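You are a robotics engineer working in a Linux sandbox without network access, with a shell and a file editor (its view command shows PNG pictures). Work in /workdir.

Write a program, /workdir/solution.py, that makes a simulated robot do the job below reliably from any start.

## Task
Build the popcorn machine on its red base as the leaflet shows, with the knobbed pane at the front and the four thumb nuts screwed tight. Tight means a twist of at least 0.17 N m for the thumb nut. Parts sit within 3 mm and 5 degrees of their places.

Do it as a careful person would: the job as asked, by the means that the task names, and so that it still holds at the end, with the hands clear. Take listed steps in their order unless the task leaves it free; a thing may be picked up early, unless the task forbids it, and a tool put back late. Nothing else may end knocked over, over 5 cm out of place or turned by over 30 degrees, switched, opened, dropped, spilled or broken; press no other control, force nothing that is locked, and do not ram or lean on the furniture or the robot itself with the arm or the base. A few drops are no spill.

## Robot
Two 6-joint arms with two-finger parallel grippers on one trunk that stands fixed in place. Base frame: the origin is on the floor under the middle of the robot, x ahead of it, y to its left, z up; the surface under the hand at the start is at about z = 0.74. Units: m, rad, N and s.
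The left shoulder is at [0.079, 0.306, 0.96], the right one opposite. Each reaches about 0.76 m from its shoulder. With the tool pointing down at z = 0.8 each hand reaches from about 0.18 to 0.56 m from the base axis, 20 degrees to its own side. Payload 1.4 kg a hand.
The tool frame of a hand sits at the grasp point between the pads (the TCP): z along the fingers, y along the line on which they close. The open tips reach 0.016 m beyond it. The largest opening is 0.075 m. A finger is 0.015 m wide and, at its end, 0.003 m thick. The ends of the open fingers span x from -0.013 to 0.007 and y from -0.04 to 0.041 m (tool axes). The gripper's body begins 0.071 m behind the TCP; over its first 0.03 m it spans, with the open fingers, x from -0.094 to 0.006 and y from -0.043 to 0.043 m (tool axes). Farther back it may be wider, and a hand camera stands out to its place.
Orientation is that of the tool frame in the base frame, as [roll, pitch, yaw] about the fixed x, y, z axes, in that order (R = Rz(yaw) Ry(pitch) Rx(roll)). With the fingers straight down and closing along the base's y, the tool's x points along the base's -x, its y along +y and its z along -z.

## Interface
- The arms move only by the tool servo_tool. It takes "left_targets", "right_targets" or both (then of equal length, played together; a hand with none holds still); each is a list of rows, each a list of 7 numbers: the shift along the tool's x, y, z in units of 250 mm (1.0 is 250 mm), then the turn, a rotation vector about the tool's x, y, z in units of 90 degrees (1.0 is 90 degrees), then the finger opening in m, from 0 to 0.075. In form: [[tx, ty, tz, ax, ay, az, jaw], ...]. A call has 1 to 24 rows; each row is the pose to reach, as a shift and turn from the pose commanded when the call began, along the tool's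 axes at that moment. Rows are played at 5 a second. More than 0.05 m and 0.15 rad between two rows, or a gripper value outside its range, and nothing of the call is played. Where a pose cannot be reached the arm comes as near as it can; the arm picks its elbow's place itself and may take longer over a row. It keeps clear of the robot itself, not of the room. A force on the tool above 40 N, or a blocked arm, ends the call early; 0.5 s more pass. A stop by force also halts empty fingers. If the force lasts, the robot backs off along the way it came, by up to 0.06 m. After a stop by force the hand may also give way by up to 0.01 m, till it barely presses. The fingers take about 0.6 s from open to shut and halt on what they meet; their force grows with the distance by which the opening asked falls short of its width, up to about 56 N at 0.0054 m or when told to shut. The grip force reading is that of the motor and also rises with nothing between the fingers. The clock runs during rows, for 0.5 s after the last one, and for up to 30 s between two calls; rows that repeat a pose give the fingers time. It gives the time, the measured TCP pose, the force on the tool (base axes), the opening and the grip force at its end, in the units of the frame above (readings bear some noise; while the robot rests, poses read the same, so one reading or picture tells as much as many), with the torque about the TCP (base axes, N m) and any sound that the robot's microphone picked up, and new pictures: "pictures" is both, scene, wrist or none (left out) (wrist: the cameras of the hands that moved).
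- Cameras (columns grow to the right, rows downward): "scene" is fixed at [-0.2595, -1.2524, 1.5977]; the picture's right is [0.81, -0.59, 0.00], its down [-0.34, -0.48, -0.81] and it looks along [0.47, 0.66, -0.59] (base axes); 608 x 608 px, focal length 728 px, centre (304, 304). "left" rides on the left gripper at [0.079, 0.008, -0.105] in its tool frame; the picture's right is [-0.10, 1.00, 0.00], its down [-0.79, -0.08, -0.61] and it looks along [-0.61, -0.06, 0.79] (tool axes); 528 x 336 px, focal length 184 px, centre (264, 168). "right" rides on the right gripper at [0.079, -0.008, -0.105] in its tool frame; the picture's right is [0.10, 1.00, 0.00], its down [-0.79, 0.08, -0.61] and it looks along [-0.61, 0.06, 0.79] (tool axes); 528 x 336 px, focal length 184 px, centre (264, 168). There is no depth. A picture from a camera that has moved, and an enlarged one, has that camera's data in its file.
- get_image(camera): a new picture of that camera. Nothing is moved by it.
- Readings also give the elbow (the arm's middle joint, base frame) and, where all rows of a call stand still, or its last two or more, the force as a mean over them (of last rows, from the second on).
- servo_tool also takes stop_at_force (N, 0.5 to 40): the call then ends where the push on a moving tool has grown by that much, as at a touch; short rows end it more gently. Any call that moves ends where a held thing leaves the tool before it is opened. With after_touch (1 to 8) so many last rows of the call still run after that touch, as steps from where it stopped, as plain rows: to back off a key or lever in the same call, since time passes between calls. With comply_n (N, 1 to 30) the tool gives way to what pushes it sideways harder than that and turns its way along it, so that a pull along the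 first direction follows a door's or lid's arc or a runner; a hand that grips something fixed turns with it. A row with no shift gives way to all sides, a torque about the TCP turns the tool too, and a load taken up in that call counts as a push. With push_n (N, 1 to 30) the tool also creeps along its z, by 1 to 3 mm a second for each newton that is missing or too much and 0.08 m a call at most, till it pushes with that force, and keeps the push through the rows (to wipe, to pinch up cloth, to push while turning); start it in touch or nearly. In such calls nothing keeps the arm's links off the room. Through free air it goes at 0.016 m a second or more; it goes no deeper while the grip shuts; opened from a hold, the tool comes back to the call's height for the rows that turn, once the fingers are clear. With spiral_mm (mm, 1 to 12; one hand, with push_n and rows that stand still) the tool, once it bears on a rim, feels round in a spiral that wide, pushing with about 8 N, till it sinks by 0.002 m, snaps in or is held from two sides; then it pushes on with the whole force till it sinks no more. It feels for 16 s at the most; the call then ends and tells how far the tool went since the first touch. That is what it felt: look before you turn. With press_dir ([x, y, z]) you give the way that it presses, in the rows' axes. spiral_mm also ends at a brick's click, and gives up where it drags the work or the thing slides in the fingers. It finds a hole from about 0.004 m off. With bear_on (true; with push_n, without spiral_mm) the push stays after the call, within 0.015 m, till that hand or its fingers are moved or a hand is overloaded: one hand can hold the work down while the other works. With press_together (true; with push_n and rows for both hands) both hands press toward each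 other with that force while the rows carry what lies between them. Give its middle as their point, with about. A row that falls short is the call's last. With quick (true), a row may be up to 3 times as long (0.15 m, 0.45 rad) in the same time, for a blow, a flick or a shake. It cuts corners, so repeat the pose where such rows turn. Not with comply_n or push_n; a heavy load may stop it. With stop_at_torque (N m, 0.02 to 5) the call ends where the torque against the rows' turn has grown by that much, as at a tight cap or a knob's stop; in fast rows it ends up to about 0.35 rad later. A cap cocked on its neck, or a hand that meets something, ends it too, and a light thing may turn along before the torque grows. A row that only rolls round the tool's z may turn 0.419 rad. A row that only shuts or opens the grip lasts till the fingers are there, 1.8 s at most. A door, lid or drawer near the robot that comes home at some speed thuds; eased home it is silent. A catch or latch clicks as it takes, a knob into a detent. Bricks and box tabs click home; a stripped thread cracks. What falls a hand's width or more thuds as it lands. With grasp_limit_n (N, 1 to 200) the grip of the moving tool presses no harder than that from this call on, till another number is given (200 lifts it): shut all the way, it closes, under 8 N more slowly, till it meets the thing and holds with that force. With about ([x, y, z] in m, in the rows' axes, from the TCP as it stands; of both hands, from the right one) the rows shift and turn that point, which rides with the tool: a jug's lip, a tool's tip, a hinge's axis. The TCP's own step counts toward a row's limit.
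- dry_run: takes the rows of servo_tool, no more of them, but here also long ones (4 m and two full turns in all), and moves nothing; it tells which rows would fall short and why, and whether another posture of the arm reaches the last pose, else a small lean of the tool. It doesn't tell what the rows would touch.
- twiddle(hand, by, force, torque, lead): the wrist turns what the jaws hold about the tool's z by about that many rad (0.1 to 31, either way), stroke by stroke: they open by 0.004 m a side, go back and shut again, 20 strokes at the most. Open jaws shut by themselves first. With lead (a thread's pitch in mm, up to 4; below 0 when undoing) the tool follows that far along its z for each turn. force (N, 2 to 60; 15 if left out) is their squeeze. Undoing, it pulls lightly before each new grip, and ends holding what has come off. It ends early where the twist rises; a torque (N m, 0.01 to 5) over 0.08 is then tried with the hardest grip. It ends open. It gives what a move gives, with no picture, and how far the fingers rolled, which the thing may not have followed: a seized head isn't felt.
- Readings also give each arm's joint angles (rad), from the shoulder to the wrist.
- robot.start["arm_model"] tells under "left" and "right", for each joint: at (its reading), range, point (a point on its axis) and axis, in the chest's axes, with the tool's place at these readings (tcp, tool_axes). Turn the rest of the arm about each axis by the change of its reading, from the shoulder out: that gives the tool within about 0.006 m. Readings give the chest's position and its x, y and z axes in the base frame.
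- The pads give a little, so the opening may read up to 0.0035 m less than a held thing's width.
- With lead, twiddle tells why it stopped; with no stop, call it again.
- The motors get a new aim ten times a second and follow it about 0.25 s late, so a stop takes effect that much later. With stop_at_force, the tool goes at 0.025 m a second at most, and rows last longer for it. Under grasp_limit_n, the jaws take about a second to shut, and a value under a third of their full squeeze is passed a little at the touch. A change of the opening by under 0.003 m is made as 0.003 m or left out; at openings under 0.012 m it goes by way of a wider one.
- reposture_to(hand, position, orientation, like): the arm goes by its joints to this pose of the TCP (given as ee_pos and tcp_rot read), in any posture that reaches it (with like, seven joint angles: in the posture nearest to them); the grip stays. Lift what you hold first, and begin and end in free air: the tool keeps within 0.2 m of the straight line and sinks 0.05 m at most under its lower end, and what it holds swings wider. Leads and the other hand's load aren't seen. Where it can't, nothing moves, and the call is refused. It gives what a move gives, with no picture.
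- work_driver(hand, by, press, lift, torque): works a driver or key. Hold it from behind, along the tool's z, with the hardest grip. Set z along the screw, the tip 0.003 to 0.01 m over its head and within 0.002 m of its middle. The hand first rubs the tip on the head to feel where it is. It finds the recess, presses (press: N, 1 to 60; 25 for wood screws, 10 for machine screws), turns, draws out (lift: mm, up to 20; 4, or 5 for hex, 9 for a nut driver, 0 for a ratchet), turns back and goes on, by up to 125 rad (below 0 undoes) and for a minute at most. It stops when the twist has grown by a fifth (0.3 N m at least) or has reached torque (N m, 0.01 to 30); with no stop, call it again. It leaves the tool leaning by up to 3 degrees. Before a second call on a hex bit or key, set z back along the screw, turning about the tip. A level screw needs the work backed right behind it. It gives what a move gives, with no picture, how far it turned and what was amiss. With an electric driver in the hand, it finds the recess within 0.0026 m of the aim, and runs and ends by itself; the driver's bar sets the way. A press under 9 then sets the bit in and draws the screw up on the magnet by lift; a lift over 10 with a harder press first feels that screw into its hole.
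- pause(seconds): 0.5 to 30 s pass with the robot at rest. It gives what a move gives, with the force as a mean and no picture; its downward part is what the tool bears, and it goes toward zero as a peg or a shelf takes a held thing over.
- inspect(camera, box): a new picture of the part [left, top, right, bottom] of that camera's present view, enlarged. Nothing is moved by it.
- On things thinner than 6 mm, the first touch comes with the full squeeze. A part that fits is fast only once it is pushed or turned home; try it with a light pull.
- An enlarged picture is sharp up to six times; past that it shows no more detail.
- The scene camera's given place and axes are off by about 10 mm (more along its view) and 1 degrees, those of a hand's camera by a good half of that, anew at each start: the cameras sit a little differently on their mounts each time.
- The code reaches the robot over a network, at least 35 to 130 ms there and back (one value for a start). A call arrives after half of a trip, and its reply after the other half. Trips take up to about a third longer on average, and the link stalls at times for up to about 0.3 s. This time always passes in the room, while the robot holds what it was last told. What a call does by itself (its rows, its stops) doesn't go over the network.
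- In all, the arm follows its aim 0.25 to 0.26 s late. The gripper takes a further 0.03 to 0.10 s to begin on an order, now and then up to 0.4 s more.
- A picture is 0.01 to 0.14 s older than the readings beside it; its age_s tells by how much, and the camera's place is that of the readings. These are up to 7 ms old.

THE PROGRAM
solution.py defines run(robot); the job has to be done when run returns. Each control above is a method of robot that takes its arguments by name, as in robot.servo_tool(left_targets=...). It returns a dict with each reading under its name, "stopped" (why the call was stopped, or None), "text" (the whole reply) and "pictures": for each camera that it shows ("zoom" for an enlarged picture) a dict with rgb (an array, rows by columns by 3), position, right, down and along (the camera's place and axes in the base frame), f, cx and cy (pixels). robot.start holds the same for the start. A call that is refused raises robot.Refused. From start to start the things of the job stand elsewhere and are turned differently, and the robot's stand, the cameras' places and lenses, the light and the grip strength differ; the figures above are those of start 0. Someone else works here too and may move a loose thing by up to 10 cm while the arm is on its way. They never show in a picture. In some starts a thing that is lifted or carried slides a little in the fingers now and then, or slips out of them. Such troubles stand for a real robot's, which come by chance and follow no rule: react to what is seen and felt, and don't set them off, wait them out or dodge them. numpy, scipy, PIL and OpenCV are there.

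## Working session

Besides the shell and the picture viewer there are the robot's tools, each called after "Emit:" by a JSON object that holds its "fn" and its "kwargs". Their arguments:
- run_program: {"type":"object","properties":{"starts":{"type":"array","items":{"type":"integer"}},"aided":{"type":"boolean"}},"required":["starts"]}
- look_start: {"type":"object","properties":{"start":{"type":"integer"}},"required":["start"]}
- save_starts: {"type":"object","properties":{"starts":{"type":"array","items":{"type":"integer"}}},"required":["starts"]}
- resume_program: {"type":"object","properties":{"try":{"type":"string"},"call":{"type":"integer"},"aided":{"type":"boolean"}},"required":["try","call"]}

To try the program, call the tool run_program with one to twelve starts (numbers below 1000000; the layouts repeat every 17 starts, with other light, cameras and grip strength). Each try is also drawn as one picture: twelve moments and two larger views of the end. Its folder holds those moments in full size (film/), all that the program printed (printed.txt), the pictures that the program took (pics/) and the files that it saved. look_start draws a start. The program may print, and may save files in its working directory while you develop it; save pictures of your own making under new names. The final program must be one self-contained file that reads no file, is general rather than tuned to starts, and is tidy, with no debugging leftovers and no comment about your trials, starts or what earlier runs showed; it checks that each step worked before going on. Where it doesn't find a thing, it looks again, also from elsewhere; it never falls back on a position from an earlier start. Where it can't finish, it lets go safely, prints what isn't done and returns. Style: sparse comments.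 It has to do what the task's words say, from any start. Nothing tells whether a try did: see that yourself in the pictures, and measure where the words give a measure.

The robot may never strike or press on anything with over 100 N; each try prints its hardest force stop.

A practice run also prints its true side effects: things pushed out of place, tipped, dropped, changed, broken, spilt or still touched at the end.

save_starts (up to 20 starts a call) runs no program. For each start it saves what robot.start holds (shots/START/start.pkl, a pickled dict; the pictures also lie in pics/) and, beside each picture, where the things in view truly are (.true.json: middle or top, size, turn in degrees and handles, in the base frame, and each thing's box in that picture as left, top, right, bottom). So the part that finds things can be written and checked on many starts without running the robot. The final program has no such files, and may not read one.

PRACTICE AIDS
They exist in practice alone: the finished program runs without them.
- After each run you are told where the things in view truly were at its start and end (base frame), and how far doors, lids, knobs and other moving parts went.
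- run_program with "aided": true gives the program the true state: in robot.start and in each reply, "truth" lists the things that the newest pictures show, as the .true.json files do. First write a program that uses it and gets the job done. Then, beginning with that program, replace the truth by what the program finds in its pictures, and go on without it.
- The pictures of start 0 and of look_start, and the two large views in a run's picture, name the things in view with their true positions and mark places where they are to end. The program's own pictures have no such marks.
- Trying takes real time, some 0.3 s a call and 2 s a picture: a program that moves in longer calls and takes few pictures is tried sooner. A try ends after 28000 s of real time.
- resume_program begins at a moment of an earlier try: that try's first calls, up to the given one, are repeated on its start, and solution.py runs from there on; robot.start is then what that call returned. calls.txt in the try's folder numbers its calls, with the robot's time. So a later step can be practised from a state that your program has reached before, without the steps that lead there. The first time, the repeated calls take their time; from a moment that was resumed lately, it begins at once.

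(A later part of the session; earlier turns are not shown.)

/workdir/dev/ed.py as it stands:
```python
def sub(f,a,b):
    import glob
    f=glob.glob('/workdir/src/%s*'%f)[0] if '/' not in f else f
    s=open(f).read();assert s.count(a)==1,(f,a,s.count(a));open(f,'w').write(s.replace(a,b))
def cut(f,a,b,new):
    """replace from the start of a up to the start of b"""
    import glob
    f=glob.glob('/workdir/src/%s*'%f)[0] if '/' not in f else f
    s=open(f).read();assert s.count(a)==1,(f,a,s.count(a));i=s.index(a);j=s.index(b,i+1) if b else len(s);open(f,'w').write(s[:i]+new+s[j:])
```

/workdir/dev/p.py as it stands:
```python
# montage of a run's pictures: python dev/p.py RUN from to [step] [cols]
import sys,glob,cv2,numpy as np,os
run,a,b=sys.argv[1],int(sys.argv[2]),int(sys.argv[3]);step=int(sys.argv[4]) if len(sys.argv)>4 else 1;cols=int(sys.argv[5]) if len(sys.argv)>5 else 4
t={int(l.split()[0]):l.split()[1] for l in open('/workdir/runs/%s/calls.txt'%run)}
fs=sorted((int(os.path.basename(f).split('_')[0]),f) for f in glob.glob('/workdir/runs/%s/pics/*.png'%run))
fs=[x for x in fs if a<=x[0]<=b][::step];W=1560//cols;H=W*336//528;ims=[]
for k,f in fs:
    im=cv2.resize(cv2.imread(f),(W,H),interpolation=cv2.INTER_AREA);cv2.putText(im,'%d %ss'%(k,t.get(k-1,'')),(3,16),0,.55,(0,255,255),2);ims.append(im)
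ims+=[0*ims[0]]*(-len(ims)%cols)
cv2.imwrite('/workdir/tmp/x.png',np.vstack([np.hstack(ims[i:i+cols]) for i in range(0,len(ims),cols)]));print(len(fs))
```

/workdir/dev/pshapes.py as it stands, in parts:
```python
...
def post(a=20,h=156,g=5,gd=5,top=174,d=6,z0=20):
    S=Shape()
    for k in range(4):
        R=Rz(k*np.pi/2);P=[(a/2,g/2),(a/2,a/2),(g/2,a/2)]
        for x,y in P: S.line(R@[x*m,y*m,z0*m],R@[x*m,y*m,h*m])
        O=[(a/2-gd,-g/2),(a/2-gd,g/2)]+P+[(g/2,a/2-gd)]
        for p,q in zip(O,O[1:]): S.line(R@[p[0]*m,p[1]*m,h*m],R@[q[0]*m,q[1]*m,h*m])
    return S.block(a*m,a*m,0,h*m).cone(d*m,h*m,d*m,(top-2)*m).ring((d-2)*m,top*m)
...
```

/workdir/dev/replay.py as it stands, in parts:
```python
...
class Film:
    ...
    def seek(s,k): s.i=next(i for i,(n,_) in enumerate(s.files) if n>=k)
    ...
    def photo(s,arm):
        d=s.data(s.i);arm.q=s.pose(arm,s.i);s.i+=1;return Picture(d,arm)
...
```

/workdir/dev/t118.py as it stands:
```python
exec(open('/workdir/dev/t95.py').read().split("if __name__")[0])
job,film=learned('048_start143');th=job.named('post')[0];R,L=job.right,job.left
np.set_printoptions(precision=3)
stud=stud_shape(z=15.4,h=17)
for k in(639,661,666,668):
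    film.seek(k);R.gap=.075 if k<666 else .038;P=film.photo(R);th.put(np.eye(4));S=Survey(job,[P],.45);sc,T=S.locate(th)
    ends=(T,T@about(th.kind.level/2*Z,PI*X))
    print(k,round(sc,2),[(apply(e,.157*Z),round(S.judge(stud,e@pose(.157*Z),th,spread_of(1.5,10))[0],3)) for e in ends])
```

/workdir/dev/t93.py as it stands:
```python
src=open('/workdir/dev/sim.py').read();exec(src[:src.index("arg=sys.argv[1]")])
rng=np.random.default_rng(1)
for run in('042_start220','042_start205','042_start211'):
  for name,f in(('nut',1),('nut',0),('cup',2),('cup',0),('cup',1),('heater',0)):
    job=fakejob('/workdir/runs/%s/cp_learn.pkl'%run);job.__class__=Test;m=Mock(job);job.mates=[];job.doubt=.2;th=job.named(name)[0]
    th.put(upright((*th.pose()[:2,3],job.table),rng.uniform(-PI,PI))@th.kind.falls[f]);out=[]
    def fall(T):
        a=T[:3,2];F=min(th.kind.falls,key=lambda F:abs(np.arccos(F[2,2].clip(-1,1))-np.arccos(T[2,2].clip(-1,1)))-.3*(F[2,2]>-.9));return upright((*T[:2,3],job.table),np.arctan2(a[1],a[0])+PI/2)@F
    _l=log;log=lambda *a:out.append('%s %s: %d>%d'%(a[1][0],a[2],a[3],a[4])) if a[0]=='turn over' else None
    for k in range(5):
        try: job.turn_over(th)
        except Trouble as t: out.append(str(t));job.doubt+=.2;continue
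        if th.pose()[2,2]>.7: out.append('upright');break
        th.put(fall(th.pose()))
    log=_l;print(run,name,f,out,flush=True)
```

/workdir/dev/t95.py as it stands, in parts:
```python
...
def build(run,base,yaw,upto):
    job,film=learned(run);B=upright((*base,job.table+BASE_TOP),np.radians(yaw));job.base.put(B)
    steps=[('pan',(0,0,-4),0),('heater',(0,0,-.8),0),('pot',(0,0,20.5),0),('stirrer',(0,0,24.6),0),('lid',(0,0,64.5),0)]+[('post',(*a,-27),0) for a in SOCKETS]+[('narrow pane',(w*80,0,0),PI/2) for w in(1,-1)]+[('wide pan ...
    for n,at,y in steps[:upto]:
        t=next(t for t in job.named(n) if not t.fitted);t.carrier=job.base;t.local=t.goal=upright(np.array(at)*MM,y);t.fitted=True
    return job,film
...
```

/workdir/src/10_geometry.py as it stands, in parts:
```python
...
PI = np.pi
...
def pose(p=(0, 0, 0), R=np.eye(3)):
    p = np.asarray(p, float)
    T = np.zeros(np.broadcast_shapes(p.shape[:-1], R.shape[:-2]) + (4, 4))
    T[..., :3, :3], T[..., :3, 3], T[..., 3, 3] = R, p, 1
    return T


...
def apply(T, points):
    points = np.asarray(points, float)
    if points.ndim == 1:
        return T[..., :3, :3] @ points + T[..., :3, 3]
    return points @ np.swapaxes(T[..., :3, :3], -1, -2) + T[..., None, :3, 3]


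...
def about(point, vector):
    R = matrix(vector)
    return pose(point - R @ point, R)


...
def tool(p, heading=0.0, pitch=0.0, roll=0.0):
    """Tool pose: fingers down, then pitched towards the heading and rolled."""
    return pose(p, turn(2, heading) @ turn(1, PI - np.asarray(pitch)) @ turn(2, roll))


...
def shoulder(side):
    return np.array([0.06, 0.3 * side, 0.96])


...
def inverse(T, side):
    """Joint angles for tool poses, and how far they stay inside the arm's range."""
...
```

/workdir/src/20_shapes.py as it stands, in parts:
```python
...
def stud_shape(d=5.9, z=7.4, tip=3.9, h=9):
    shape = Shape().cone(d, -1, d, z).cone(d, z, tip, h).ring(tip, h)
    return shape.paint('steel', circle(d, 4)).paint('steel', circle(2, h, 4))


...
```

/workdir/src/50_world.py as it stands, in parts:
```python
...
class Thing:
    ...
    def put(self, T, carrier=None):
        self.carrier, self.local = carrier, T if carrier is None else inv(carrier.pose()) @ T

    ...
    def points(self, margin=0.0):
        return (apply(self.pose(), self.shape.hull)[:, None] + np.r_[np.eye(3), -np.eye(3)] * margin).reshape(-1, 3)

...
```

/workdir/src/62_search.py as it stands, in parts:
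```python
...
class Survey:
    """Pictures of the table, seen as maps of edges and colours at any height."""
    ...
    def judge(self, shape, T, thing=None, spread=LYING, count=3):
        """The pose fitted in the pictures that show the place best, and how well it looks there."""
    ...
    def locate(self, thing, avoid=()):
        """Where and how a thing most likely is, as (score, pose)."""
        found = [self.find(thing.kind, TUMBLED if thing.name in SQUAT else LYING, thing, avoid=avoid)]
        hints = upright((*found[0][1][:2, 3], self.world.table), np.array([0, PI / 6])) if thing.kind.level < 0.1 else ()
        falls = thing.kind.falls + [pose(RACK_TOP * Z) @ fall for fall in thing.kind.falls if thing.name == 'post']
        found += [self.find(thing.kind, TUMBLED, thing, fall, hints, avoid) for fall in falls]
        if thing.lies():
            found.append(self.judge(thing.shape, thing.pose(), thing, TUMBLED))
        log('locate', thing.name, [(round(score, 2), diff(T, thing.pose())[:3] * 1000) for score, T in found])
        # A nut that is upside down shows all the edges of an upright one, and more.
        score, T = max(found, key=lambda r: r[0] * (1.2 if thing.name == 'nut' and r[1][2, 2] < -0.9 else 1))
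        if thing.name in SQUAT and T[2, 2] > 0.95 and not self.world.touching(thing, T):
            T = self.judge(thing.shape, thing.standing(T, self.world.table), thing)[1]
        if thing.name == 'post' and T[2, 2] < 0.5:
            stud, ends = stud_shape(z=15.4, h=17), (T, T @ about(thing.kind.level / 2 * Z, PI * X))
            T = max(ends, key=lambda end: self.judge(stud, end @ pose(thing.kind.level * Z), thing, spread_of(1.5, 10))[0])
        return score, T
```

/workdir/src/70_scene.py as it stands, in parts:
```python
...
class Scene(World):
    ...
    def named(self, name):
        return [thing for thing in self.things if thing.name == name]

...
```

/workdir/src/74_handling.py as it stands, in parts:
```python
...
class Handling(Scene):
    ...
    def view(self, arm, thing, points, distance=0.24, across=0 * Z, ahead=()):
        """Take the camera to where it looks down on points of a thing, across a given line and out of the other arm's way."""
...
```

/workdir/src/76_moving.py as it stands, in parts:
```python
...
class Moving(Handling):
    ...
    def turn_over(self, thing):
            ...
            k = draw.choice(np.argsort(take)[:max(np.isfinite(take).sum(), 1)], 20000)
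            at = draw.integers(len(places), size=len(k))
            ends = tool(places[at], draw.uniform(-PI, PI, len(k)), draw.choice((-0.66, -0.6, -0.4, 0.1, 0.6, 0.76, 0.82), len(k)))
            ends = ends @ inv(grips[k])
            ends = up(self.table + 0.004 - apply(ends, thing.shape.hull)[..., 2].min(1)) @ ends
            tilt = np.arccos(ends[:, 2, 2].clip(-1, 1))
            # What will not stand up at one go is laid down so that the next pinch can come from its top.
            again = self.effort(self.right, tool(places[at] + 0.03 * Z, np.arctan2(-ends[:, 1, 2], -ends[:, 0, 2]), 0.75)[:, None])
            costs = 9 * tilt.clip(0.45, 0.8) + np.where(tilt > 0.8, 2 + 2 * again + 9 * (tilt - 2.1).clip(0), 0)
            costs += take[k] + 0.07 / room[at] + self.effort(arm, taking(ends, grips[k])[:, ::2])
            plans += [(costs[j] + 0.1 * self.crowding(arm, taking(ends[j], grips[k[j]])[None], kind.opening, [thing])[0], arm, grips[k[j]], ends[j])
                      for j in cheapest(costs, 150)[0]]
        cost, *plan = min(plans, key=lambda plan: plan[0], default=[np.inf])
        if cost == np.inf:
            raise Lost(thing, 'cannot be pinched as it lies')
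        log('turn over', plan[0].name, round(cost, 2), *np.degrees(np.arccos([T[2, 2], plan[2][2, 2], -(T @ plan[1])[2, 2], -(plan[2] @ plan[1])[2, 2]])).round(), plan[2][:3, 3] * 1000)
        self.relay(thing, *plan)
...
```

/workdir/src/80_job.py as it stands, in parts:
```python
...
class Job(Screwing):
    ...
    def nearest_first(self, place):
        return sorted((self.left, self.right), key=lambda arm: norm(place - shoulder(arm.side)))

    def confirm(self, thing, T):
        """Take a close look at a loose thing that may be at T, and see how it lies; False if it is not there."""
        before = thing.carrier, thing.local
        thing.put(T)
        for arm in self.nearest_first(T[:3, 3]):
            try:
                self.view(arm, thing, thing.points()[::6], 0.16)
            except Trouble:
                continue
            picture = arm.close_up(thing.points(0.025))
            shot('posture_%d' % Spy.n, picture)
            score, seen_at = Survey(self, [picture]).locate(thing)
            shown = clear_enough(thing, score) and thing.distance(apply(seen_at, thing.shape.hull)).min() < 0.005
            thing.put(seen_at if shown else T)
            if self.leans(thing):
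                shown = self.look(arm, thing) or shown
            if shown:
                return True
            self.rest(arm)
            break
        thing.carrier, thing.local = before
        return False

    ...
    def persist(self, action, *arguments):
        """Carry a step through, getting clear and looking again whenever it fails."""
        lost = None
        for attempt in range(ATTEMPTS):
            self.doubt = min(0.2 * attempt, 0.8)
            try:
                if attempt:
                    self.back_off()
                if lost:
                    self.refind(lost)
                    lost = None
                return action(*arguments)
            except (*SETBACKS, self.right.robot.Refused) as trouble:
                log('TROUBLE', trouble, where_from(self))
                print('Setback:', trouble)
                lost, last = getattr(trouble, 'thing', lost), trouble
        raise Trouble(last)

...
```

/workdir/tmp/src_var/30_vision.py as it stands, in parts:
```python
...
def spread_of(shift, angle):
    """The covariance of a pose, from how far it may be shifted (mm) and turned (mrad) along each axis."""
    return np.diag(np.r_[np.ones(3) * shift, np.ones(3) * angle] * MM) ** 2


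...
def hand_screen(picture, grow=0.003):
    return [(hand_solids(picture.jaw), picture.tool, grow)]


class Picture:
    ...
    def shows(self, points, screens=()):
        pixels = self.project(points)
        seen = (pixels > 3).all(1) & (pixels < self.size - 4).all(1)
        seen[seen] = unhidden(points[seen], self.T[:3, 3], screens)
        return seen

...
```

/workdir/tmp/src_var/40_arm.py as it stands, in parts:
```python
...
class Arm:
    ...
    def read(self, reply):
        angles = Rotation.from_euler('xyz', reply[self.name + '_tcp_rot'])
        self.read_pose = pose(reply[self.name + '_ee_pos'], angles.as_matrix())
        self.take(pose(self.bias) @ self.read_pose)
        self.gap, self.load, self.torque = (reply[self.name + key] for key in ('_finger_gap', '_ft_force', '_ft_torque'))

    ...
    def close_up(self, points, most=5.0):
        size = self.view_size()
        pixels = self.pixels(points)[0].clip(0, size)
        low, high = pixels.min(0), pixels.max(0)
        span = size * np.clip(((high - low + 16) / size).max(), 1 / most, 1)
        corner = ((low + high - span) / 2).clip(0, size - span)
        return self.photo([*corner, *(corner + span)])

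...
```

```bash
cd /workdir && cat > dev/t119.py <<'E'
exec(open('/workdir/dev/t95.py').read().split("if __name__")[0])
job,film=build('043_start112',(.40,-.33),140,8);R,L=job.right,job.left
th=next(t for t in job.named('post') if not t.fitted)
np.set_printoptions(precision=3)
stud=stud_shape(z=15.4,h=17)
rest={a:inverse(tool(shoulder(a.side) + (0.12, 0.2 * a.side, 0.1), 1.03 * a.side, 0.5), a.side)[0] for a in(L,R)}
for k,a in((751,L),(758,R),(750,L),(757,R)):
    film.seek(k);a.gap=.075;P=film.photo(a);L.q,R.q=rest[L],rest[R];S=Survey(job,[P],.6);sc,T=S.locate(th)
    ends=(T,T@about(th.kind.level/2*Z,PI*X))
    print(k,round(sc,2),[(apply(e,.157*Z),round(S.judge(stud,e@pose(.157*Z),th,spread_of(1.5,10))[0],3)) for e in ends],flush=True)
E
python dev/t119.py > tmp/t119.out 2>&1 &
cd dev && python - <<'E'
from ed import *
sub('76',"9 * (tilt - 2.1).clip(0)","12 * (tilt - 1.75).clip(0)")
E
cd .. && sed -e "s/for name,f in(.*):/for name,f in(('nut',1),('nut',1),('cup',2)):/" -e "s/in('042_start220','042_start205','042_start211')/in('042_start220','042_start205')/" dev/t93.py > dev/t120.py && time python dev/t120.py; wait; cat tmp/t119.out; python dev/p.py 043_start112 750 758 1 4
```

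```text
042_start220 nut 1 ['r 10.97: 180>98', 'r 6.53: 90>33', 'upright']
042_start220 nut 1 ['r 10.97: 180>98', 'r 6.53: 90>33', 'upright']
042_start220 cup 2 ['r 11.06: 180>98', 'r 5.72: 107>26', 'upright']
042_start205 nut 1 ['r 11.64: 180>102', 'r 6.81: 90>27', 'upright']
042_start205 nut 1 ['r 11.64: 180>102', 'r 6.55: 90>24', 'upright']
042_start205 cup 2 ['r 11.91: 180>102', 'r 5.98: 107>26', 'upright']
751 0.65 [(array([0.581, 0.253, 0.77 ]), np.float64(0.016)), (array([0.424, 0.256, 0.774]), 0.0)]
758 0.53 [(array([0.428, 0.258, 0.775]), np.float64(0.302)), (array([0.585, 0.253, 0.778]), np.float64(0.063))]
750 0.65 [(array([0.581, 0.253, 0.77 ]), np.float64(0.016)), (array([0.424, 0.256, 0.774]), 0.0)]
757 0.53 [(array([0.428, 0.258, 0.775]), np.float64(0.302)), (array([0.585, 0.253, 0.778]), np.float64(0.063))]
3
real	0m21.692s
user	0m36.006s
sys	0m0.629s
```

View /workdir/tmp/x.png

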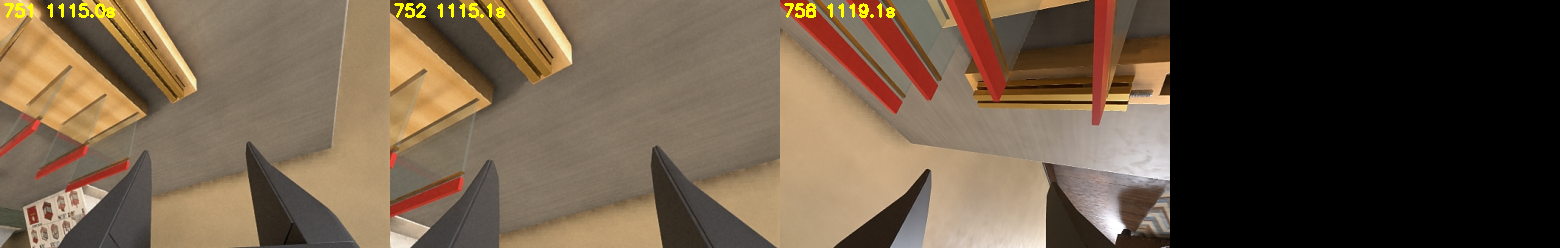

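```bash
cd /workdir && ls -ld --time-style=full-iso runs/048_* | awk '{print $7,$9}' | cut -c1-8,19- | tr '\n' ' '; cd dev && python - <<'E'
from ed import *
sub('62',"""            stud, ends = stud_shape(z=15.4, h=17), (T, T @ about(thing.kind.level / 2 * Z, PI * X))
            T = max(ends, key=lambda end: self.judge(stud, end @ pose(thing.kind.level * Z), thing, spread_of(1.5, 10))[0])
        return score, T""","""            end = max((T, T @ about(thing.kind.level / 2 * Z, PI * X)), key=lambda end: self.studded(thing, end))
            T = T if end is T else self.judge(thing.shape, end, thing)[1]
        return score, T

    def studded(self, post, T):
        \"\"\"Evidence that a post has its stud where this pose puts it; under 0 if that end is in view and plain.\"\"\"
        stud, end = stud_shape(z=15.4, h=17), T @ pose(post.kind.level * Z)
        in_view = max(picture.shows(apply(end, stud.hull), hand_screen(picture)).mean() for picture in self.pictures)
        return self.judge(stud, end, post, spread_of(1.5, 10))[0] - 0.15 * in_view""")
sub('80',"""        before = thing.carrier, thing.local
        thing.put(T)
        for arm in self.nearest_first(T[:3, 3]):
            try:
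                self.view(arm, thing, thing.points()[::6], 0.16)
            except Trouble:
                continue
            picture = arm.close_up(thing.points(0.025))""","""        before, long = (thing.carrier, thing.local), thing.name == 'post'
        thing.put(T)
        for arm in self.nearest_first(T[:3, 3]):
            try:
                self.view(arm, thing, thing.points()[::6], 0.25 if long else 0.16)
            except Trouble:
                continue
            picture = arm.close_up(thing.points(0.045 if long else 0.025))""")
sub('80',"lost, last = getattr(trouble, 'thing', lost), trouble","lost, last = getattr(trouble, 'thing', lost if attempt % 3 else None), trouble")
E
cd .. && (DOUBT=0.4 python dev/sim.py 041_start212/cp_learn.pkl 0 | grep -v "^   " | tail -n 6 > tmp/smoke.out 2>&1 &) ; python dev/t118.py; python dev/t119.py | head -2; sleep 45; cat tmp/smoke.out
```

```text
18:18:05 runs/048_start136 19:18:32 runs/048_start137 18:00:33 runs/048_start138 19:24:21 runs/048_start139 19:29:26 runs/048_start140 19:23:28 runs/048_start141 19:26:23 runs/048_start142 17:57:02 runs/048_start143 19:21:56 runs/048_start144 19:25:27 runs/048_start145 19:35:07 runs/048_start146 19:28:16 runs/048_start147 639 0.48 [(array([ 0.274, -0.117,  0.748]), 0.0), (array([ 0.428, -0.146,  0.755]), np.float64(0.056))]
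661 0.31 [(array([ 0.262, -0.102,  0.748]), 0.0), (array([ 0.416, -0.129,  0.747]), np.float64(0.099))]
666 0.28 [(array([ 0.247, -0.1  ,  0.748]), 0.0), (array([ 0.401, -0.127,  0.748]), np.float64(0.076))]
668 0.27 [(array([ 0.217, -0.094,  0.748]), 0.0), (array([ 0.371, -0.121,  0.748]), np.float64(0.011))]
751 0.65 [(array([0.426, 0.256, 0.774]), 0.0), (array([0.583, 0.252, 0.77 ]), np.float64(0.025))]
758 0.53 [(array([0.428, 0.258, 0.775]), np.float64(0.305)), (array([0.585, 0.253, 0.778]), np.float64(0.064))]
14 nut cpu 2 sim 123 pics 24 calls 56
15 nut cpu 3 sim 133 pics 24 calls 63
16 nut cpu 2 sim 129 pics 24 calls 59
17 nut cpu 3 sim 134 pics 24 calls 61
18 cup cpu 2 sim 62 pics 20 calls 30
19 sign cpu 1 sim 63 pics 22 calls 30
Traceback (most recent call last):
  File "/workdir/dev/t119.py", line 10, in <module>
    print(k,round(sc,2),[(apply(e,.157*Z),round(S.judge(stud,e@pose(.157*Z),th,spread_of(1.5,10))[0],3)) for e in ends],flush=True)
    ~~~~~^^^^^^^^^^^^^^^^^^^^^^^^^^^^^^^^^^^^^^^^^^^^^^^^^^^^^^^^^^^^^^^^^^^^^^^^^^^^^^^^^^^^^^^^^^^^^^^^^^^^^^^^^^^^^^^^^^^^^^^^^^
BrokenPipeError: [Errno 32] Broken pipe
Exception ignored on flushing sys.stdout:
BrokenPipeError: [Errno 32] Broken pipe
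```

```bash
cd /workdir && python final.py && cp solution.py tmp/final_049.py && cp -r src src_bak23 && python -c "import solution" && wc -l solution.py && diff tmp/final_047.py solution.py; grep -nE "log\(|shot\(|Spy|open\(" solution.py | head
```

```text
lines 2534 longest 157
dev names ['seen']
unused defs []
unused globals []
unused attributes []
2534 solution.py
1133,1134c1133,1134
<             stud, ends = stud_shape(z=15.4, h=17), (T, T @ about(thing.kind.level / 2 * Z, PI * X))
<             T = max(ends, key=lambda end: self.judge(stud, end @ pose(thing.kind.level * Z), thing, spread_of(1.5, 10))[0])
---
>             end = max((T, T @ about(thing.kind.level / 2 * Z, PI * X)), key=lambda end: self.studded(thing, end))
>             T = T if end is T else self.judge(thing.shape, end, thing)[1]
1136a1137,1142
>     def studded(self, post, T):
>         """Evidence that a post has its stud where this pose puts it; under 0 if that end is in view and plain."""
>         stud, end = stud_shape(z=15.4, h=17), T @ pose(post.kind.level * Z)
>         in_view = max(picture.shows(apply(end, stud.hull), hand_screen(picture)).mean() for picture in self.pictures)
>         return self.judge(stud, end, post, spread_of(1.5, 10))[0] - 0.15 * in_view
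> 
1809c1815
<             costs = 9 * tilt.clip(0.45, 0.8) + np.where(tilt > 0.8, 2 + 2 * again + 9 * (tilt - 2.1).clip(0), 0)
---
>             costs = 9 * tilt.clip(0.45, 0.8) + np.where(tilt > 0.8, 2 + 2 * again + 12 * (tilt - 1.75).clip(0), 0)
2370c2376
<         before = thing.carrier, thing.local
---
>         before, long = (thing.carrier, thing.local), thing.name == 'post'
2374c2380
<                 self.view(arm, thing, thing.points()[::6], 0.16)
---
>                 self.view(arm, thing, thing.points()[::6], 0.25 if long else 0.16)
2377c2383
<             picture = arm.close_up(thing.points(0.025))
---
>             picture = arm.close_up(thing.points(0.045 if long else 0.025))
2467c2473
<                 lost, last = getattr(trouble, 'thing', lost), trouble
---
>                 lost, last = getattr(trouble, 'thing', lost if attempt % 3 else None), trouble
620:    r, g, b = np.moveaxis(np.log(picture.sample(pixels) / picture.arm.grey + 0.03), -1, 0)
```

Emit:
{"fn": "run_program", "kwargs": {"starts": [148,149,150,151,152,153,154,155,156,157]}}

```text
start 148: the program ran to its end; ended at 3401 s after 1993 calls; force stops 0; side effects: none; picture: runs/050_start148/film.png
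truly, at the start (base frame, m): popcorn machine base middle [0.577, -0.175, 0.792], turned -75.0 degrees; steel pan middle [0.387, -0.547, 0.75], turned -127.0 degrees; heater ring middle [0.366, -0.096, 0.751], turned 161.0 degrees; popping pot middle [0.642, -0.387, 0.764], turned -58.0 degrees; brass stirrer middle [0.348, -0.388, 0.757], turned -27.0 degrees; popping pot lid middle [0.45, -0.371, 0.755], turned -91.0 degrees; corner post middle [0.44, 0.205, 0.833], turned -90.0 degrees; corner post middle [0.5, 0.205, 0.833], turned -90.0 degrees; corner post middle [0.56, 0.205, 0.833], turned -90.0 degrees; corner post middle [0.62, 0.205, 0.833], turned -90.0 degrees; wide pane middle [0.63, 0.05, 0.809], turned -90.0 degrees; narrow pane middle [0.58, 0.05, 0.809], turned -90.0 degrees; narrow pane middle [0.53, 0.05, 0.809], turned -90.0 degrees; serving pane middle [0.474, 0.05, 0.809], turned -90.0 degrees; machine roof middle [0.6, -0.586, 0.754], turned 10.0 degrees; popcorn sign middle [0.43, 0.05, 0.784], turned -90.0 degrees
truly, at the end (base frame, m): popcorn machine base middle [0.393, -0.444, 0.792], turned -61.0 degrees; steel pan middle [0.396, -0.441, 0.796], turned -61.0 degrees; heater ring middle [0.395, -0.442, 0.8], turned 159.0 degrees; popping pot middle [0.395, -0.442, 0.835], turned -37.0 degrees; popping pot lid middle [0.394, -0.442, 0.868], turned -66.0 degrees; corner post middle [0.491, -0.481, 0.849], turned 119.0 degrees; corner post middle [0.377, -0.544, 0.849], turned 119.0 degrees; corner post middle [0.414, -0.342, 0.849], turned -151.0 degrees; corner post middle [0.3, -0.404, 0.849], turned 117.0 degrees; wide pane middle [0.453, -0.412, 0.854], turned 119.0 degrees; narrow pane middle [0.357, -0.373, 0.854], turned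 -152.0 degrees; narrow pane middle [0.434, -0.513, 0.854], turned -151.0 degrees; serving pane middle [0.334, -0.477, 0.854], turned -61.0 degrees; machine roof middle [0.395, -0.444, 0.934], turned -61.0 degrees; popcorn sign middle [0.387, -0.449, 0.964], turned -61.0 degrees; kernel cup middle [0.426, -0.427, 0.931], turned 27.0 degrees
Setback: the nut is not where it was
The popcorn machine is built.

start 149: the program ran to its end; ended at 3316 s after 1921 calls; force stops 0; side effects: none; picture: runs/050_start149/film.png
truly, at the start (base frame, m): popcorn machine base middle [0.544, -0.102, 0.792], turned 9.0 degrees; steel pan middle [0.312, -0.499, 0.75], turned -50.0 degrees; heater ring middle [0.32, -0.176, 0.751], turned -118.0 degrees; popping pot middle [0.605, -0.274, 0.764], turned 96.0 degrees; brass stirrer middle [0.307, -0.302, 0.757], turned 28.0 degrees; popping pot lid middle [0.479, -0.295, 0.755], turned -94.0 degrees; corner post middle [0.39, 0.255, 0.833], turned -90.0 degrees; corner post middle [0.45, 0.255, 0.833], turned -90.0 degrees; corner post middle [0.51, 0.255, 0.833], turned -90.0 degrees; corner post middle [0.57, 0.255, 0.833], turned -90.0 degrees; wide pane middle [0.58, 0.1, 0.809], turned -90.0 degrees; narrow pane middle [0.53, 0.1, 0.809], turned -90.0 degrees; narrow pane middle [0.48, 0.1, 0.809], turned -90.0 degrees; serving pane middle [0.424, 0.1, 0.809], turned -90.0 degrees; machine roof middle [0.54, -0.525, 0.754], turned 133.0 degrees; popcorn sign middle [0.38, 0.1, 0.784], turned -90.0 degrees
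truly, at the end (base frame, m): popcorn machine base middle [0.437, -0.31, 0.792], turned 52.0 degrees; steel pan middle [0.434, -0.307, 0.796], turned 52.0 degrees; heater ring middle [0.434, -0.308, 0.8], turned -95.0 degrees; popping pot middle [0.434, -0.308, 0.835], turned 154.0 degrees; brass stirrer middle [0.428, -0.303, 0.832], turned 137.0 degrees; popping pot lid middle [0.433, -0.308, 0.868], turned -29.0 degrees; corner post middle [0.535, -0.285, 0.849], turned 141.0 degrees; corner post middle [0.437, -0.411, 0.849], turned 142.0 degrees; corner post middle [0.432, -0.205, 0.849], turned -130.0 degrees; corner post middle [0.334, -0.331, 0.849], turned 140.0 degrees; wide pane middle [0.383, -0.268, 0.854], turned -128.0 degrees; narrow pane middle [0.385, -0.372, 0.854], turned 142.0 degrees; narrow pane middle [0.484, -0.245, 0.854], turned 142.0 degrees; serving pane middle [0.491, -0.352, 0.854], turned 52.0 degrees; machine roof middle [0.435, -0.309, 0.934], turned 53.0 degrees; popcorn sign middle [0.443, -0.314, 0.964], turned 52.0 degrees
Setback: the pan is not where it was
Setback: the nut could not be held over its place
The popcorn machine is built.

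start 150: the program ran to its end; ended at 2848 s after 1657 calls; force stops 0; side effects: none; picture: runs/050_start150/film.png
truly, at the start (base frame, m): popcorn machine base middle [0.514, -0.173, 0.792], turned -75.0 degrees; steel pan middle [0.334, -0.637, 0.75], turned -73.0 degrees; heater ring middle [0.309, -0.462, 0.751], turned -2.0 degrees; popping pot middle [0.547, -0.381, 0.764], turned -88.0 degrees; brass stirrer middle [0.317, -0.126, 0.757], turned -84.0 degrees; popping pot lid middle [0.339, -0.335, 0.755], turned -86.0 degrees; corner post middle [0.39, 0.205, 0.833], turned -90.0 degrees; corner post middle [0.45, 0.205, 0.833], turned -90.0 degrees; corner post middle [0.51, 0.205, 0.833], turned -90.0 degrees; corner post middle [0.57, 0.205, 0.833], turned -90.0 degrees; wide pane middle [0.58, 0.05, 0.809], turned -90.0 degrees; narrow pane middle [0.53, 0.05, 0.809], turned -90.0 degrees; narrow pane middle [0.48, 0.05, 0.809], turned -90.0 degrees; serving pane middle [0.424, 0.05, 0.809], turned -90.0 degrees; machine roof middle [0.541, -0.587, 0.754], turned -165.0 degrees; popcorn sign middle [0.38, 0.05, 0.784], turned -90.0 degrees
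truly, at the end (base frame, m): popcorn machine base middle [0.413, -0.395, 0.792], turned -151.0 degrees; steel pan middle [0.414, -0.396, 0.796], turned -151.0 degrees; popping pot middle [0.415, -0.397, 0.835], turned -151.0 degrees; popping pot lid middle [0.416, -0.398, 0.868], turned -131.0 degrees; corner post middle [0.516, -0.415, 0.849], turned -152.0 degrees; corner post middle [0.452, -0.302, 0.849], turned -151.0 degrees; corner post middle [0.376, -0.493, 0.849], turned 118.0 degrees; corner post middle [0.313, -0.379, 0.849], turned 117.0 degrees; wide pane middle [0.446, -0.454, 0.854], turned -151.0 degrees; narrow pane middle [0.344, -0.436, 0.854], turned 119.0 degrees; narrow pane middle [0.484, -0.359, 0.854], turned 120.0 degrees; serving pane middle [0.379, -0.335, 0.854], turned -151.0 degrees; machine roof middle [0.415, -0.397, 0.934], turned -151.0 degrees; popcorn sign middle [0.41, -0.389, 0.964], turned -151.0 degrees; kernel cup middle [0.434, -0.429, 0.931], turned -94.0 degrees; thumb nut middle [0.313, -0.379, 0.936], turned 20.0 degrees
Setback: the nut is not where it was
The popcorn machine is built.

start 151: the program ran to its end; ended at 3057 s after 1758 calls; force stops 0; side effects: none; picture: runs/050_start151/film.png
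truly, at the start (base frame, m): popcorn machine base middle [0.467, -0.21, 0.792], turned -98.0 degrees; steel pan middle [0.313, -0.636, 0.75], turned -149.0 degrees; heater ring middle [0.289, -0.413, 0.751], turned 112.0 degrees; popping pot middle [0.569, -0.392, 0.764], turned -72.0 degrees; brass stirrer middle [0.312, -0.162, 0.757], turned -98.0 degrees; popping pot lid middle [0.427, -0.428, 0.755], turned -56.0 degrees; corner post middle [0.39, 0.155, 0.833], turned -90.0 degrees; corner post middle [0.45, 0.155, 0.833], turned -90.0 degrees; corner post middle [0.51, 0.155, 0.833], turned -90.0 degrees; corner post middle [0.57, 0.155, 0.833], turned -90.0 degrees; wide pane middle [0.58, 0.0, 0.809], turned -90.0 degrees; narrow pane middle [0.53, 0.0, 0.809], turned -90.0 degrees; narrow pane middle [0.48, 0.0, 0.809], turned -90.0 degrees; serving pane middle [0.424, 0.0, 0.809], turned -90.0 degrees; machine roof middle [0.512, -0.616, 0.754], turned -92.0 degrees; popcorn sign middle [0.38, 0.0, 0.784], turned -90.0 degrees
truly, at the end (base frame, m): popcorn machine base middle [0.415, -0.325, 0.792], turned -142.0 degrees; steel pan middle [0.417, -0.326, 0.796], turned -142.0 degrees; heater ring middle [0.416, -0.328, 0.8], turned 103.0 degrees; popping pot middle [0.417, -0.328, 0.835], turned -98.0 degrees; brass stirrer middle [0.408, -0.329, 0.832], turned -170.0 degrees; popping pot lid middle [0.417, -0.329, 0.868], turned -79.0 degrees; corner post middle [0.519, -0.33, 0.849], turned -143.0 degrees; corner post middle [0.44, -0.227, 0.849], turned -142.0 degrees; corner post middle [0.393, -0.428, 0.849], turned -144.0 degrees; corner post middle [0.313, -0.325, 0.849], turned -144.0 degrees; wide pane middle [0.457, -0.379, 0.854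], turned -142.0 degrees; narrow pane middle [0.354, -0.377, 0.854], turned 128.0 degrees; narrow pane middle [0.48, -0.278, 0.854], turned 128.0 degrees; serving pane middle [0.373, -0.272, 0.854], turned -142.0 degrees; machine roof middle [0.418, -0.328, 0.934], turned -142.0 degrees; popcorn sign middle [0.412, -0.319, 0.964], turned -142.0 degrees
Setback: the right arm is held back
Setback: the left arm is held back
Setback: the right arm is held back
Setback: the nut did not come tight
Setback: the cup is not where it was
The popcorn machine is built.

start 152: the program ran to its end; ended at 3651 s after 2199 calls; force stops 0; side effects: none; picture: runs/050_start152/film.png
truly, at the start (base frame, m): popcorn machine base middle [0.477, -0.03, 0.792], turned -90.0 degrees; steel pan middle [0.33, -0.478, 0.75], turned -21.0 degrees; heater ring middle [0.305, -0.109, 0.751], turned -96.0 degrees; popping pot middle [0.649, 0.01, 0.764], turned 24.0 degrees; brass stirrer middle [0.446, -0.325, 0.757], turned -82.0 degrees; popping pot lid middle [0.434, -0.218, 0.755], turned -84.0 degrees; corner post middle [0.39, 0.355, 0.833], turned -90.0 degrees; corner post middle [0.45, 0.355, 0.833], turned -90.0 degrees; corner post middle [0.51, 0.355, 0.833], turned -90.0 degrees; corner post middle [0.57, 0.355, 0.833], turned -90.0 degrees; wide pane middle [0.58, 0.2, 0.809], turned -90.0 degrees; narrow pane middle [0.53, 0.2, 0.809], turned -90.0 degrees; narrow pane middle [0.48, 0.2, 0.809], turned -90.0 degrees; serving pane middle [0.424, 0.2, 0.809], turned -90.0 degrees; machine roof middle [0.541, -0.481, 0.754], turned -13.0 degrees; popcorn sign middle [0.38, 0.2, 0.784], turned -90.0 degrees
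truly, at the end (base frame, m): popcorn machine base middle [0.322, -0.009, 0.792], turned -173.0 degrees; steel pan middle [0.323, -0.012, 0.796], turned 6.0 degrees; popping pot middle [0.322, -0.011, 0.835], turned 51.0 degrees; popping pot lid middle [0.323, -0.011, 0.868], turned -47.0 degrees; corner post middle [0.395, 0.062, 0.849], turned -174.0 degrees; corner post middle [0.235, 0.044, 0.849], turned -84.0 degrees; corner post middle [0.25, -0.085, 0.849], turned -175.0 degrees; wide pane middle [0.329, -0.076, 0.854], turned -173.0 degrees; narrow pane middle [0.243, -0.021, 0.854], turned -83.0 degrees; narrow pane middle [0.401, -0.002, 0.854], turned -83.0 degrees; serving pane middle [0.315, 0.059, 0.854], turned -173.0 degrees; machine roof middle [0.322, -0.011, 0.934], turned -173.0 degrees; popcorn sign middle [0.321, -0.003, 0.964], turned -173.0 degrees; kernel cup middle [0.327, -0.046, 0.931], turned -95.0 degrees; thumb nut middle [0.25, -0.085, 0.936], turned -66.0 degrees; thumb nut middle [0.409, -0.067, 0.936], turned 105.0 degrees
Setback: the stirrer is not where it was
Setback: the sign is not where it was
Setback: the sign is not where it was
Setback: the sign is not where it was
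Setback: the sign is not where it was
Setback: the sign is not where it was
The popcorn machine is built.

start 153: the program ran to its end; ended at 2806 s after 1683 calls; force stops 0; side effects: none; picture: runs/050_start153/film.png
truly, at the start (base frame, m): popcorn machine base middle [0.471, -0.227, 0.792], turned -89.0 degrees; steel pan middle [0.291, -0.678, 0.75], turned 122.0 degrees; heater ring middle [0.269, -0.346, 0.751], turned -139.0 degrees; popping pot middle [0.661, -0.219, 0.764], turned -75.0 degrees; brass stirrer middle [0.539, -0.409, 0.757], turned -62.0 degrees; popping pot lid middle [0.398, -0.419, 0.755], turned -101.0 degrees; corner post middle [0.34, 0.155, 0.833], turned -90.0 degrees; corner post middle [0.4, 0.155, 0.833], turned -90.0 degrees; corner post middle [0.46, 0.155, 0.833], turned -90.0 degrees; corner post middle [0.52, 0.155, 0.833], turned -90.0 degrees; wide pane middle [0.53, 0.0, 0.809], turned -90.0 degrees; narrow pane middle [0.48, 0.0, 0.809], turned -90.0 degrees; narrow pane middle [0.43, 0.0, 0.809], turned -90.0 degrees; serving pane middle [0.374, 0.0, 0.809], turned -90.0 degrees; machine roof middle [0.492, -0.61, 0.754], turned -95.0 degrees; popcorn sign middle [0.33, 0.0, 0.784], turned -90.0 degrees
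truly, at the end (base frame, m): popcorn machine base middle [0.422, -0.321, 0.792], turned -140.0 degrees; steel pan middle [0.424, -0.322, 0.796], turned 40.0 degrees; heater ring middle [0.425, -0.323, 0.8], turned -112.0 degrees; popping pot middle [0.424, -0.324, 0.835], turned -158.0 degrees; popping pot lid middle [0.425, -0.325, 0.868], turned -119.0 degrees; corner post middle [0.527, -0.321, 0.849], turned -141.0 degrees; corner post middle [0.443, -0.222, 0.849], turned -140.0 degrees; corner post middle [0.405, -0.425, 0.849], turned -141.0 degrees; corner post middle [0.321, -0.326, 0.849], turned 129.0 degrees; wide pane middle [0.466, -0.373, 0.854], turned -139.0 degrees; narrow pane middle [0.363, -0.375, 0.854], turned 131.0 degrees; narrow pane middle [0.485, -0.272, 0.854], turned 131.0 degrees; serving pane middle [0.378, -0.27, 0.854], turned -140.0 degrees; machine roof middle [0.423, -0.324, 0.934], turned -139.0 degrees; popcorn sign middle [0.416, -0.317, 0.964], turned -139.0 degrees; kernel cup middle [0.449, -0.352, 0.931], turned 120.0 degrees
Setback: the pan does not sit right
The popcorn machine is built.

start 154: the program ran to its end; ended at 2847 s after 1698 calls; force stops 0; side effects: none; picture: runs/050_start154/film.png
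truly, at the start (base frame, m): popcorn machine base middle [0.485, -0.112, 0.792], turned 149.0 degrees; steel pan middle [0.335, -0.521, 0.75], turned 7.0 degrees; heater ring middle [0.303, -0.344, 0.751], turned -150.0 degrees; popping pot middle [0.589, -0.314, 0.764], turned -160.0 degrees; brass stirrer middle [0.299, -0.143, 0.757], turned -88.0 degrees; popping pot lid middle [0.442, -0.314, 0.755], turned -61.0 degrees; corner post middle [0.39, 0.255, 0.833], turned -90.0 degrees; corner post middle [0.45, 0.255, 0.833], turned -90.0 degrees; corner post middle [0.51, 0.255, 0.833], turned -90.0 degrees; corner post middle [0.57, 0.255, 0.833], turned -90.0 degrees; wide pane middle [0.58, 0.1, 0.809], turned -90.0 degrees; narrow pane middle [0.53, 0.1, 0.809], turned -90.0 degrees; narrow pane middle [0.48, 0.1, 0.809], turned -90.0 degrees; serving pane middle [0.424, 0.1, 0.809], turned -90.0 degrees; machine roof middle [0.552, -0.49, 0.754], turned -174.0 degrees; popcorn sign middle [0.38, 0.1, 0.784], turned -90.0 degrees
truly, at the end (base frame, m): popcorn machine base middle [0.398, -0.144, 0.792], turned 161.0 degrees; steel pan middle [0.397, -0.148, 0.796], turned -19.0 degrees; heater ring middle [0.397, -0.146, 0.8], turned -93.0 degrees; popping pot middle [0.397, -0.147, 0.835], turned -129.0 degrees; brass stirrer middle [0.394, -0.155, 0.832], turned -109.0 degrees; popping pot lid middle [0.397, -0.148, 0.868], turned -21.0 degrees; corner post middle [0.3, -0.182, 0.849], turned 159.0 degrees; corner post middle [0.494, -0.111, 0.849], turned 160.0 degrees; corner post middle [0.451, -0.234, 0.849], turned 160.0 degrees; corner post middle [0.343, -0.059, 0.849], turned -110.0 degrees; wide pane middle [0.375, -0.208, 0.854], turned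 161.0 degrees; narrow pane middle [0.321, -0.121, 0.854], turned -109.0 degrees; narrow pane middle [0.472, -0.172, 0.854], turned -109.0 degrees; serving pane middle [0.42, -0.08, 0.854], turned 161.0 degrees; machine roof middle [0.396, -0.147, 0.934], turned 161.0 degrees; popcorn sign middle [0.4, -0.138, 0.964], turned 161.0 degrees
Setback: the left arm is held back
Setback: the left arm was stopped on its way
Setback: the left arm was stopped on its way
Setback: the post is not where it was
The popcorn machine is built.

start 155: the program ran to its end; ended at 2868 s after 1650 calls; force stops 0; side effects: none; picture: runs/050_start155/film.png
truly, at the start (base frame, m): popcorn machine base middle [0.422, -0.211, 0.792], turned -91.0 degrees; steel pan middle [0.286, -0.591, 0.75], turned -84.0 degrees; heater ring middle [0.267, -0.468, 0.751], turned -114.0 degrees; popping pot middle [0.552, -0.384, 0.764], turned -71.0 degrees; brass stirrer middle [0.255, -0.311, 0.757], turned -132.0 degrees; popping pot lid middle [0.401, -0.384, 0.755], turned -96.0 degrees; corner post middle [0.34, 0.155, 0.833], turned -90.0 degrees; corner post middle [0.4, 0.155, 0.833], turned -90.0 degrees; corner post middle [0.46, 0.155, 0.833], turned -90.0 degrees; corner post middle [0.52, 0.155, 0.833], turned -90.0 degrees; wide pane middle [0.53, 0.0, 0.809], turned -90.0 degrees; narrow pane middle [0.48, 0.0, 0.809], turned -90.0 degrees; narrow pane middle [0.43, 0.0, 0.809], turned -90.0 degrees; serving pane middle [0.374, 0.0, 0.809], turned -90.0 degrees; machine roof middle [0.491, -0.642, 0.754], turned 146.0 degrees; popcorn sign middle [0.33, 0.0, 0.784], turned -90.0 degrees
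truly, at the end (base frame, m): popcorn machine base middle [0.403, -0.345, 0.792], turned -141.0 degrees; steel pan middle [0.405, -0.346, 0.796], turned 39.0 degrees; popping pot middle [0.405, -0.347, 0.835], turned -98.0 degrees; popping pot lid middle [0.405, -0.348, 0.868], turned -117.0 degrees; corner post middle [0.508, -0.348, 0.849], turned 127.0 degrees; corner post middle [0.426, -0.247, 0.849], turned -142.0 degrees; corner post middle [0.383, -0.448, 0.849], turned -143.0 degrees; corner post middle [0.302, -0.347, 0.849], turned 127.0 degrees; wide pane middle [0.446, -0.397, 0.854], turned -141.0 degrees; narrow pane middle [0.343, -0.397, 0.854], turned 129.0 degrees; narrow pane middle [0.467, -0.297, 0.854], turned 129.0 degrees; serving pane middle [0.36, -0.292, 0.854], turned -141.0 degrees; machine roof middle [0.406, -0.347, 0.934], turned -141.0 degrees; popcorn sign middle [0.4, -0.339, 0.964], turned -141.0 degrees; kernel cup middle [0.427, -0.375, 0.931], turned -74.0 degrees; thumb nut middle [0.383, -0.448, 0.936], turned -49.0 degrees
Setback: the post did not go in
Setback: the cup is not where it was
The popcorn machine is built.

start 156: the program ran to its end; ended at 2943 s after 1653 calls; force stops 0; side effects: none; picture: runs/050_start156/film.png
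truly, at the start (base frame, m): popcorn machine base middle [0.391, -0.186, 0.792], turned -86.0 degrees; steel pan middle [0.285, -0.609, 0.75], turned -4.0 degrees; heater ring middle [0.268, -0.445, 0.751], turned -123.0 degrees; popping pot middle [0.573, -0.282, 0.764], turned -110.0 degrees; brass stirrer middle [0.234, -0.349, 0.757], turned 13.0 degrees; popping pot lid middle [0.375, -0.355, 0.755], turned -90.0 degrees; corner post middle [0.34, 0.205, 0.833], turned -90.0 degrees; corner post middle [0.4, 0.205, 0.833], turned -90.0 degrees; corner post middle [0.46, 0.205, 0.833], turned -90.0 degrees; corner post middle [0.52, 0.205, 0.833], turned -90.0 degrees; wide pane middle [0.53, 0.05, 0.809], turned -90.0 degrees; narrow pane middle [0.48, 0.05, 0.809], turned -90.0 degrees; narrow pane middle [0.43, 0.05, 0.809], turned -90.0 degrees; serving pane middle [0.374, 0.05, 0.809], turned -90.0 degrees; machine roof middle [0.502, -0.547, 0.754], turned 65.0 degrees; popcorn sign middle [0.33, 0.05, 0.784], turned -90.0 degrees
truly, at the end (base frame, m): popcorn machine base middle [0.386, -0.301, 0.792], turned -131.0 degrees; steel pan middle [0.389, -0.302, 0.796], turned 49.0 degrees; popping pot middle [0.389, -0.303, 0.835], turned -143.0 degrees; popping pot lid middle [0.389, -0.303, 0.868], turned -101.0 degrees; corner post middle [0.49, -0.286, 0.849], turned 138.0 degrees; corner post middle [0.392, -0.2, 0.849], turned -133.0 degrees; corner post middle [0.385, -0.406, 0.849], turned 138.0 degrees; corner post middle [0.287, -0.321, 0.849], turned 138.0 degrees; wide pane middle [0.438, -0.346, 0.854], turned -130.0 degrees; narrow pane middle [0.337, -0.364, 0.854], turned 140.0 degrees; narrow pane middle [0.441, -0.243, 0.854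], turned 139.0 degrees; serving pane middle [0.335, -0.257, 0.854], turned -131.0 degrees; machine roof middle [0.39, -0.304, 0.934], turned -131.0 degrees; popcorn sign middle [0.382, -0.297, 0.964], turned -131.0 degrees; kernel cup middle [0.418, -0.328, 0.931], turned -22.0 degrees; thumb nut middle [0.392, -0.2, 0.936], turned 69.0 degrees
Setback: the pan is not where it was
The popcorn machine is built.

start 157: the program ran to its end; ended at 2910 s after 1702 calls; force stops 0; side effects: none; picture: runs/050_start157/film.png
truly, at the start (base frame, m): popcorn machine base middle [0.503, -0.163, 0.792], turned -96.0 degrees; steel pan middle [0.323, -0.629, 0.75], turned -106.0 degrees; heater ring middle [0.371, -0.458, 0.751], turned 147.0 degrees; popping pot middle [0.591, -0.363, 0.764], turned 174.0 degrees; brass stirrer middle [0.31, -0.366, 0.757], turned -7.0 degrees; popping pot lid middle [0.448, -0.352, 0.755], turned -86.0 degrees; corner post middle [0.39, 0.205, 0.833], turned -90.0 degrees; corner post middle [0.45, 0.205, 0.833], turned -90.0 degrees; corner post middle [0.51, 0.205, 0.833], turned -90.0 degrees; corner post middle [0.57, 0.205, 0.833], turned -90.0 degrees; wide pane middle [0.58, 0.05, 0.809], turned -90.0 degrees; narrow pane middle [0.53, 0.05, 0.809], turned -90.0 degrees; narrow pane middle [0.48, 0.05, 0.809], turned -90.0 degrees; serving pane middle [0.424, 0.05, 0.809], turned -90.0 degrees; machine roof middle [0.512, -0.578, 0.754], turned 88.0 degrees; popcorn sign middle [0.38, 0.05, 0.784], turned -90.0 degrees
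truly, at the end (base frame, m): popcorn machine base middle [0.409, -0.205, 0.792], turned -122.0 degrees; steel pan middle [0.412, -0.206, 0.796], turned 58.0 degrees; heater ring middle [0.413, -0.206, 0.8], turned 175.0 degrees; popping pot middle [0.412, -0.206, 0.835], turned 166.0 degrees; brass stirrer middle [0.419, -0.211, 0.832], turned -29.0 degrees; popping pot lid middle [0.411, -0.207, 0.868], turned -75.0 degrees; corner post middle [0.509, -0.173, 0.849], turned -122.0 degrees; corner post middle [0.399, -0.105, 0.849], turned -122.0 degrees; corner post middle [0.425, -0.309, 0.849], turned 148.0 degrees; corner post middle [0.314, -0.241, 0.849], turned -123.0 degrees; wide pane middle [0.467, -0.241, 0.854], turned -122.0 degrees; narrow pane middle [0.369, -0.275, 0.854], turned 149.0 degrees; narrow pane middle [0.454, -0.139, 0.854], turned 149.0 degrees; serving pane middle [0.351, -0.17, 0.854], turned -122.0 degrees; machine roof middle [0.41, -0.207, 0.934], turned -122.0 degrees; popcorn sign middle [0.402, -0.201, 0.964], turned -122.0 degrees
Setback: the nut is not where it was
The popcorn machine is built.
```

```bash
cd /workdir && cmp solution.py tmp/final_049.py && cmp solution.py runs/050_start148/solution.py && echo same; ls runs/050_start148 runs/050_start148/film; python - <<'E'
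import cv2,glob
for f in [ 'runs/050_start148/film.png']+sorted(glob.glob('runs/050_start148/film/*'))[-3:]: print(f,cv2.imread(f).shape)
E
tail -n 12 runs/050_start148/calls.txt
```

```text
same
runs/050_start148:
calls.txt
film
film.png
pics
printed.txt
solution.py

runs/050_start148/film:
00_0s.png
01_75s.png
02_132s.png
03_320s.png
04_626s.png
05_855s.png
06_1173s.png
07_1447s.png
08_1985s.png
09_2723s.png
10_3023s.png
11_3401s.png
runs/050_start148/film.png (1000, 1280, 3)
runs/050_start148/film/09_2723s.png (400, 640, 3)
runs/050_start148/film/10_3023s.png (400, 640, 3)
runs/050_start148/film/11_3401s.png (400, 640, 3)
1982 3382.1 s servo_tool
1983 3385.3 s servo_tool
1984 3386.7 s servo_tool
1985 3388.0 s servo_tool
1986 3388.1 s inspect
1987 3388.1 s inspect
1988 3388.2 s inspect
1989 3388.2 s inspect
1990 3390.3 s reposture_to
1991 3395.6 s servo_tool
1992 3396.4 s servo_tool
1993 3400.8 s servo_tool
```

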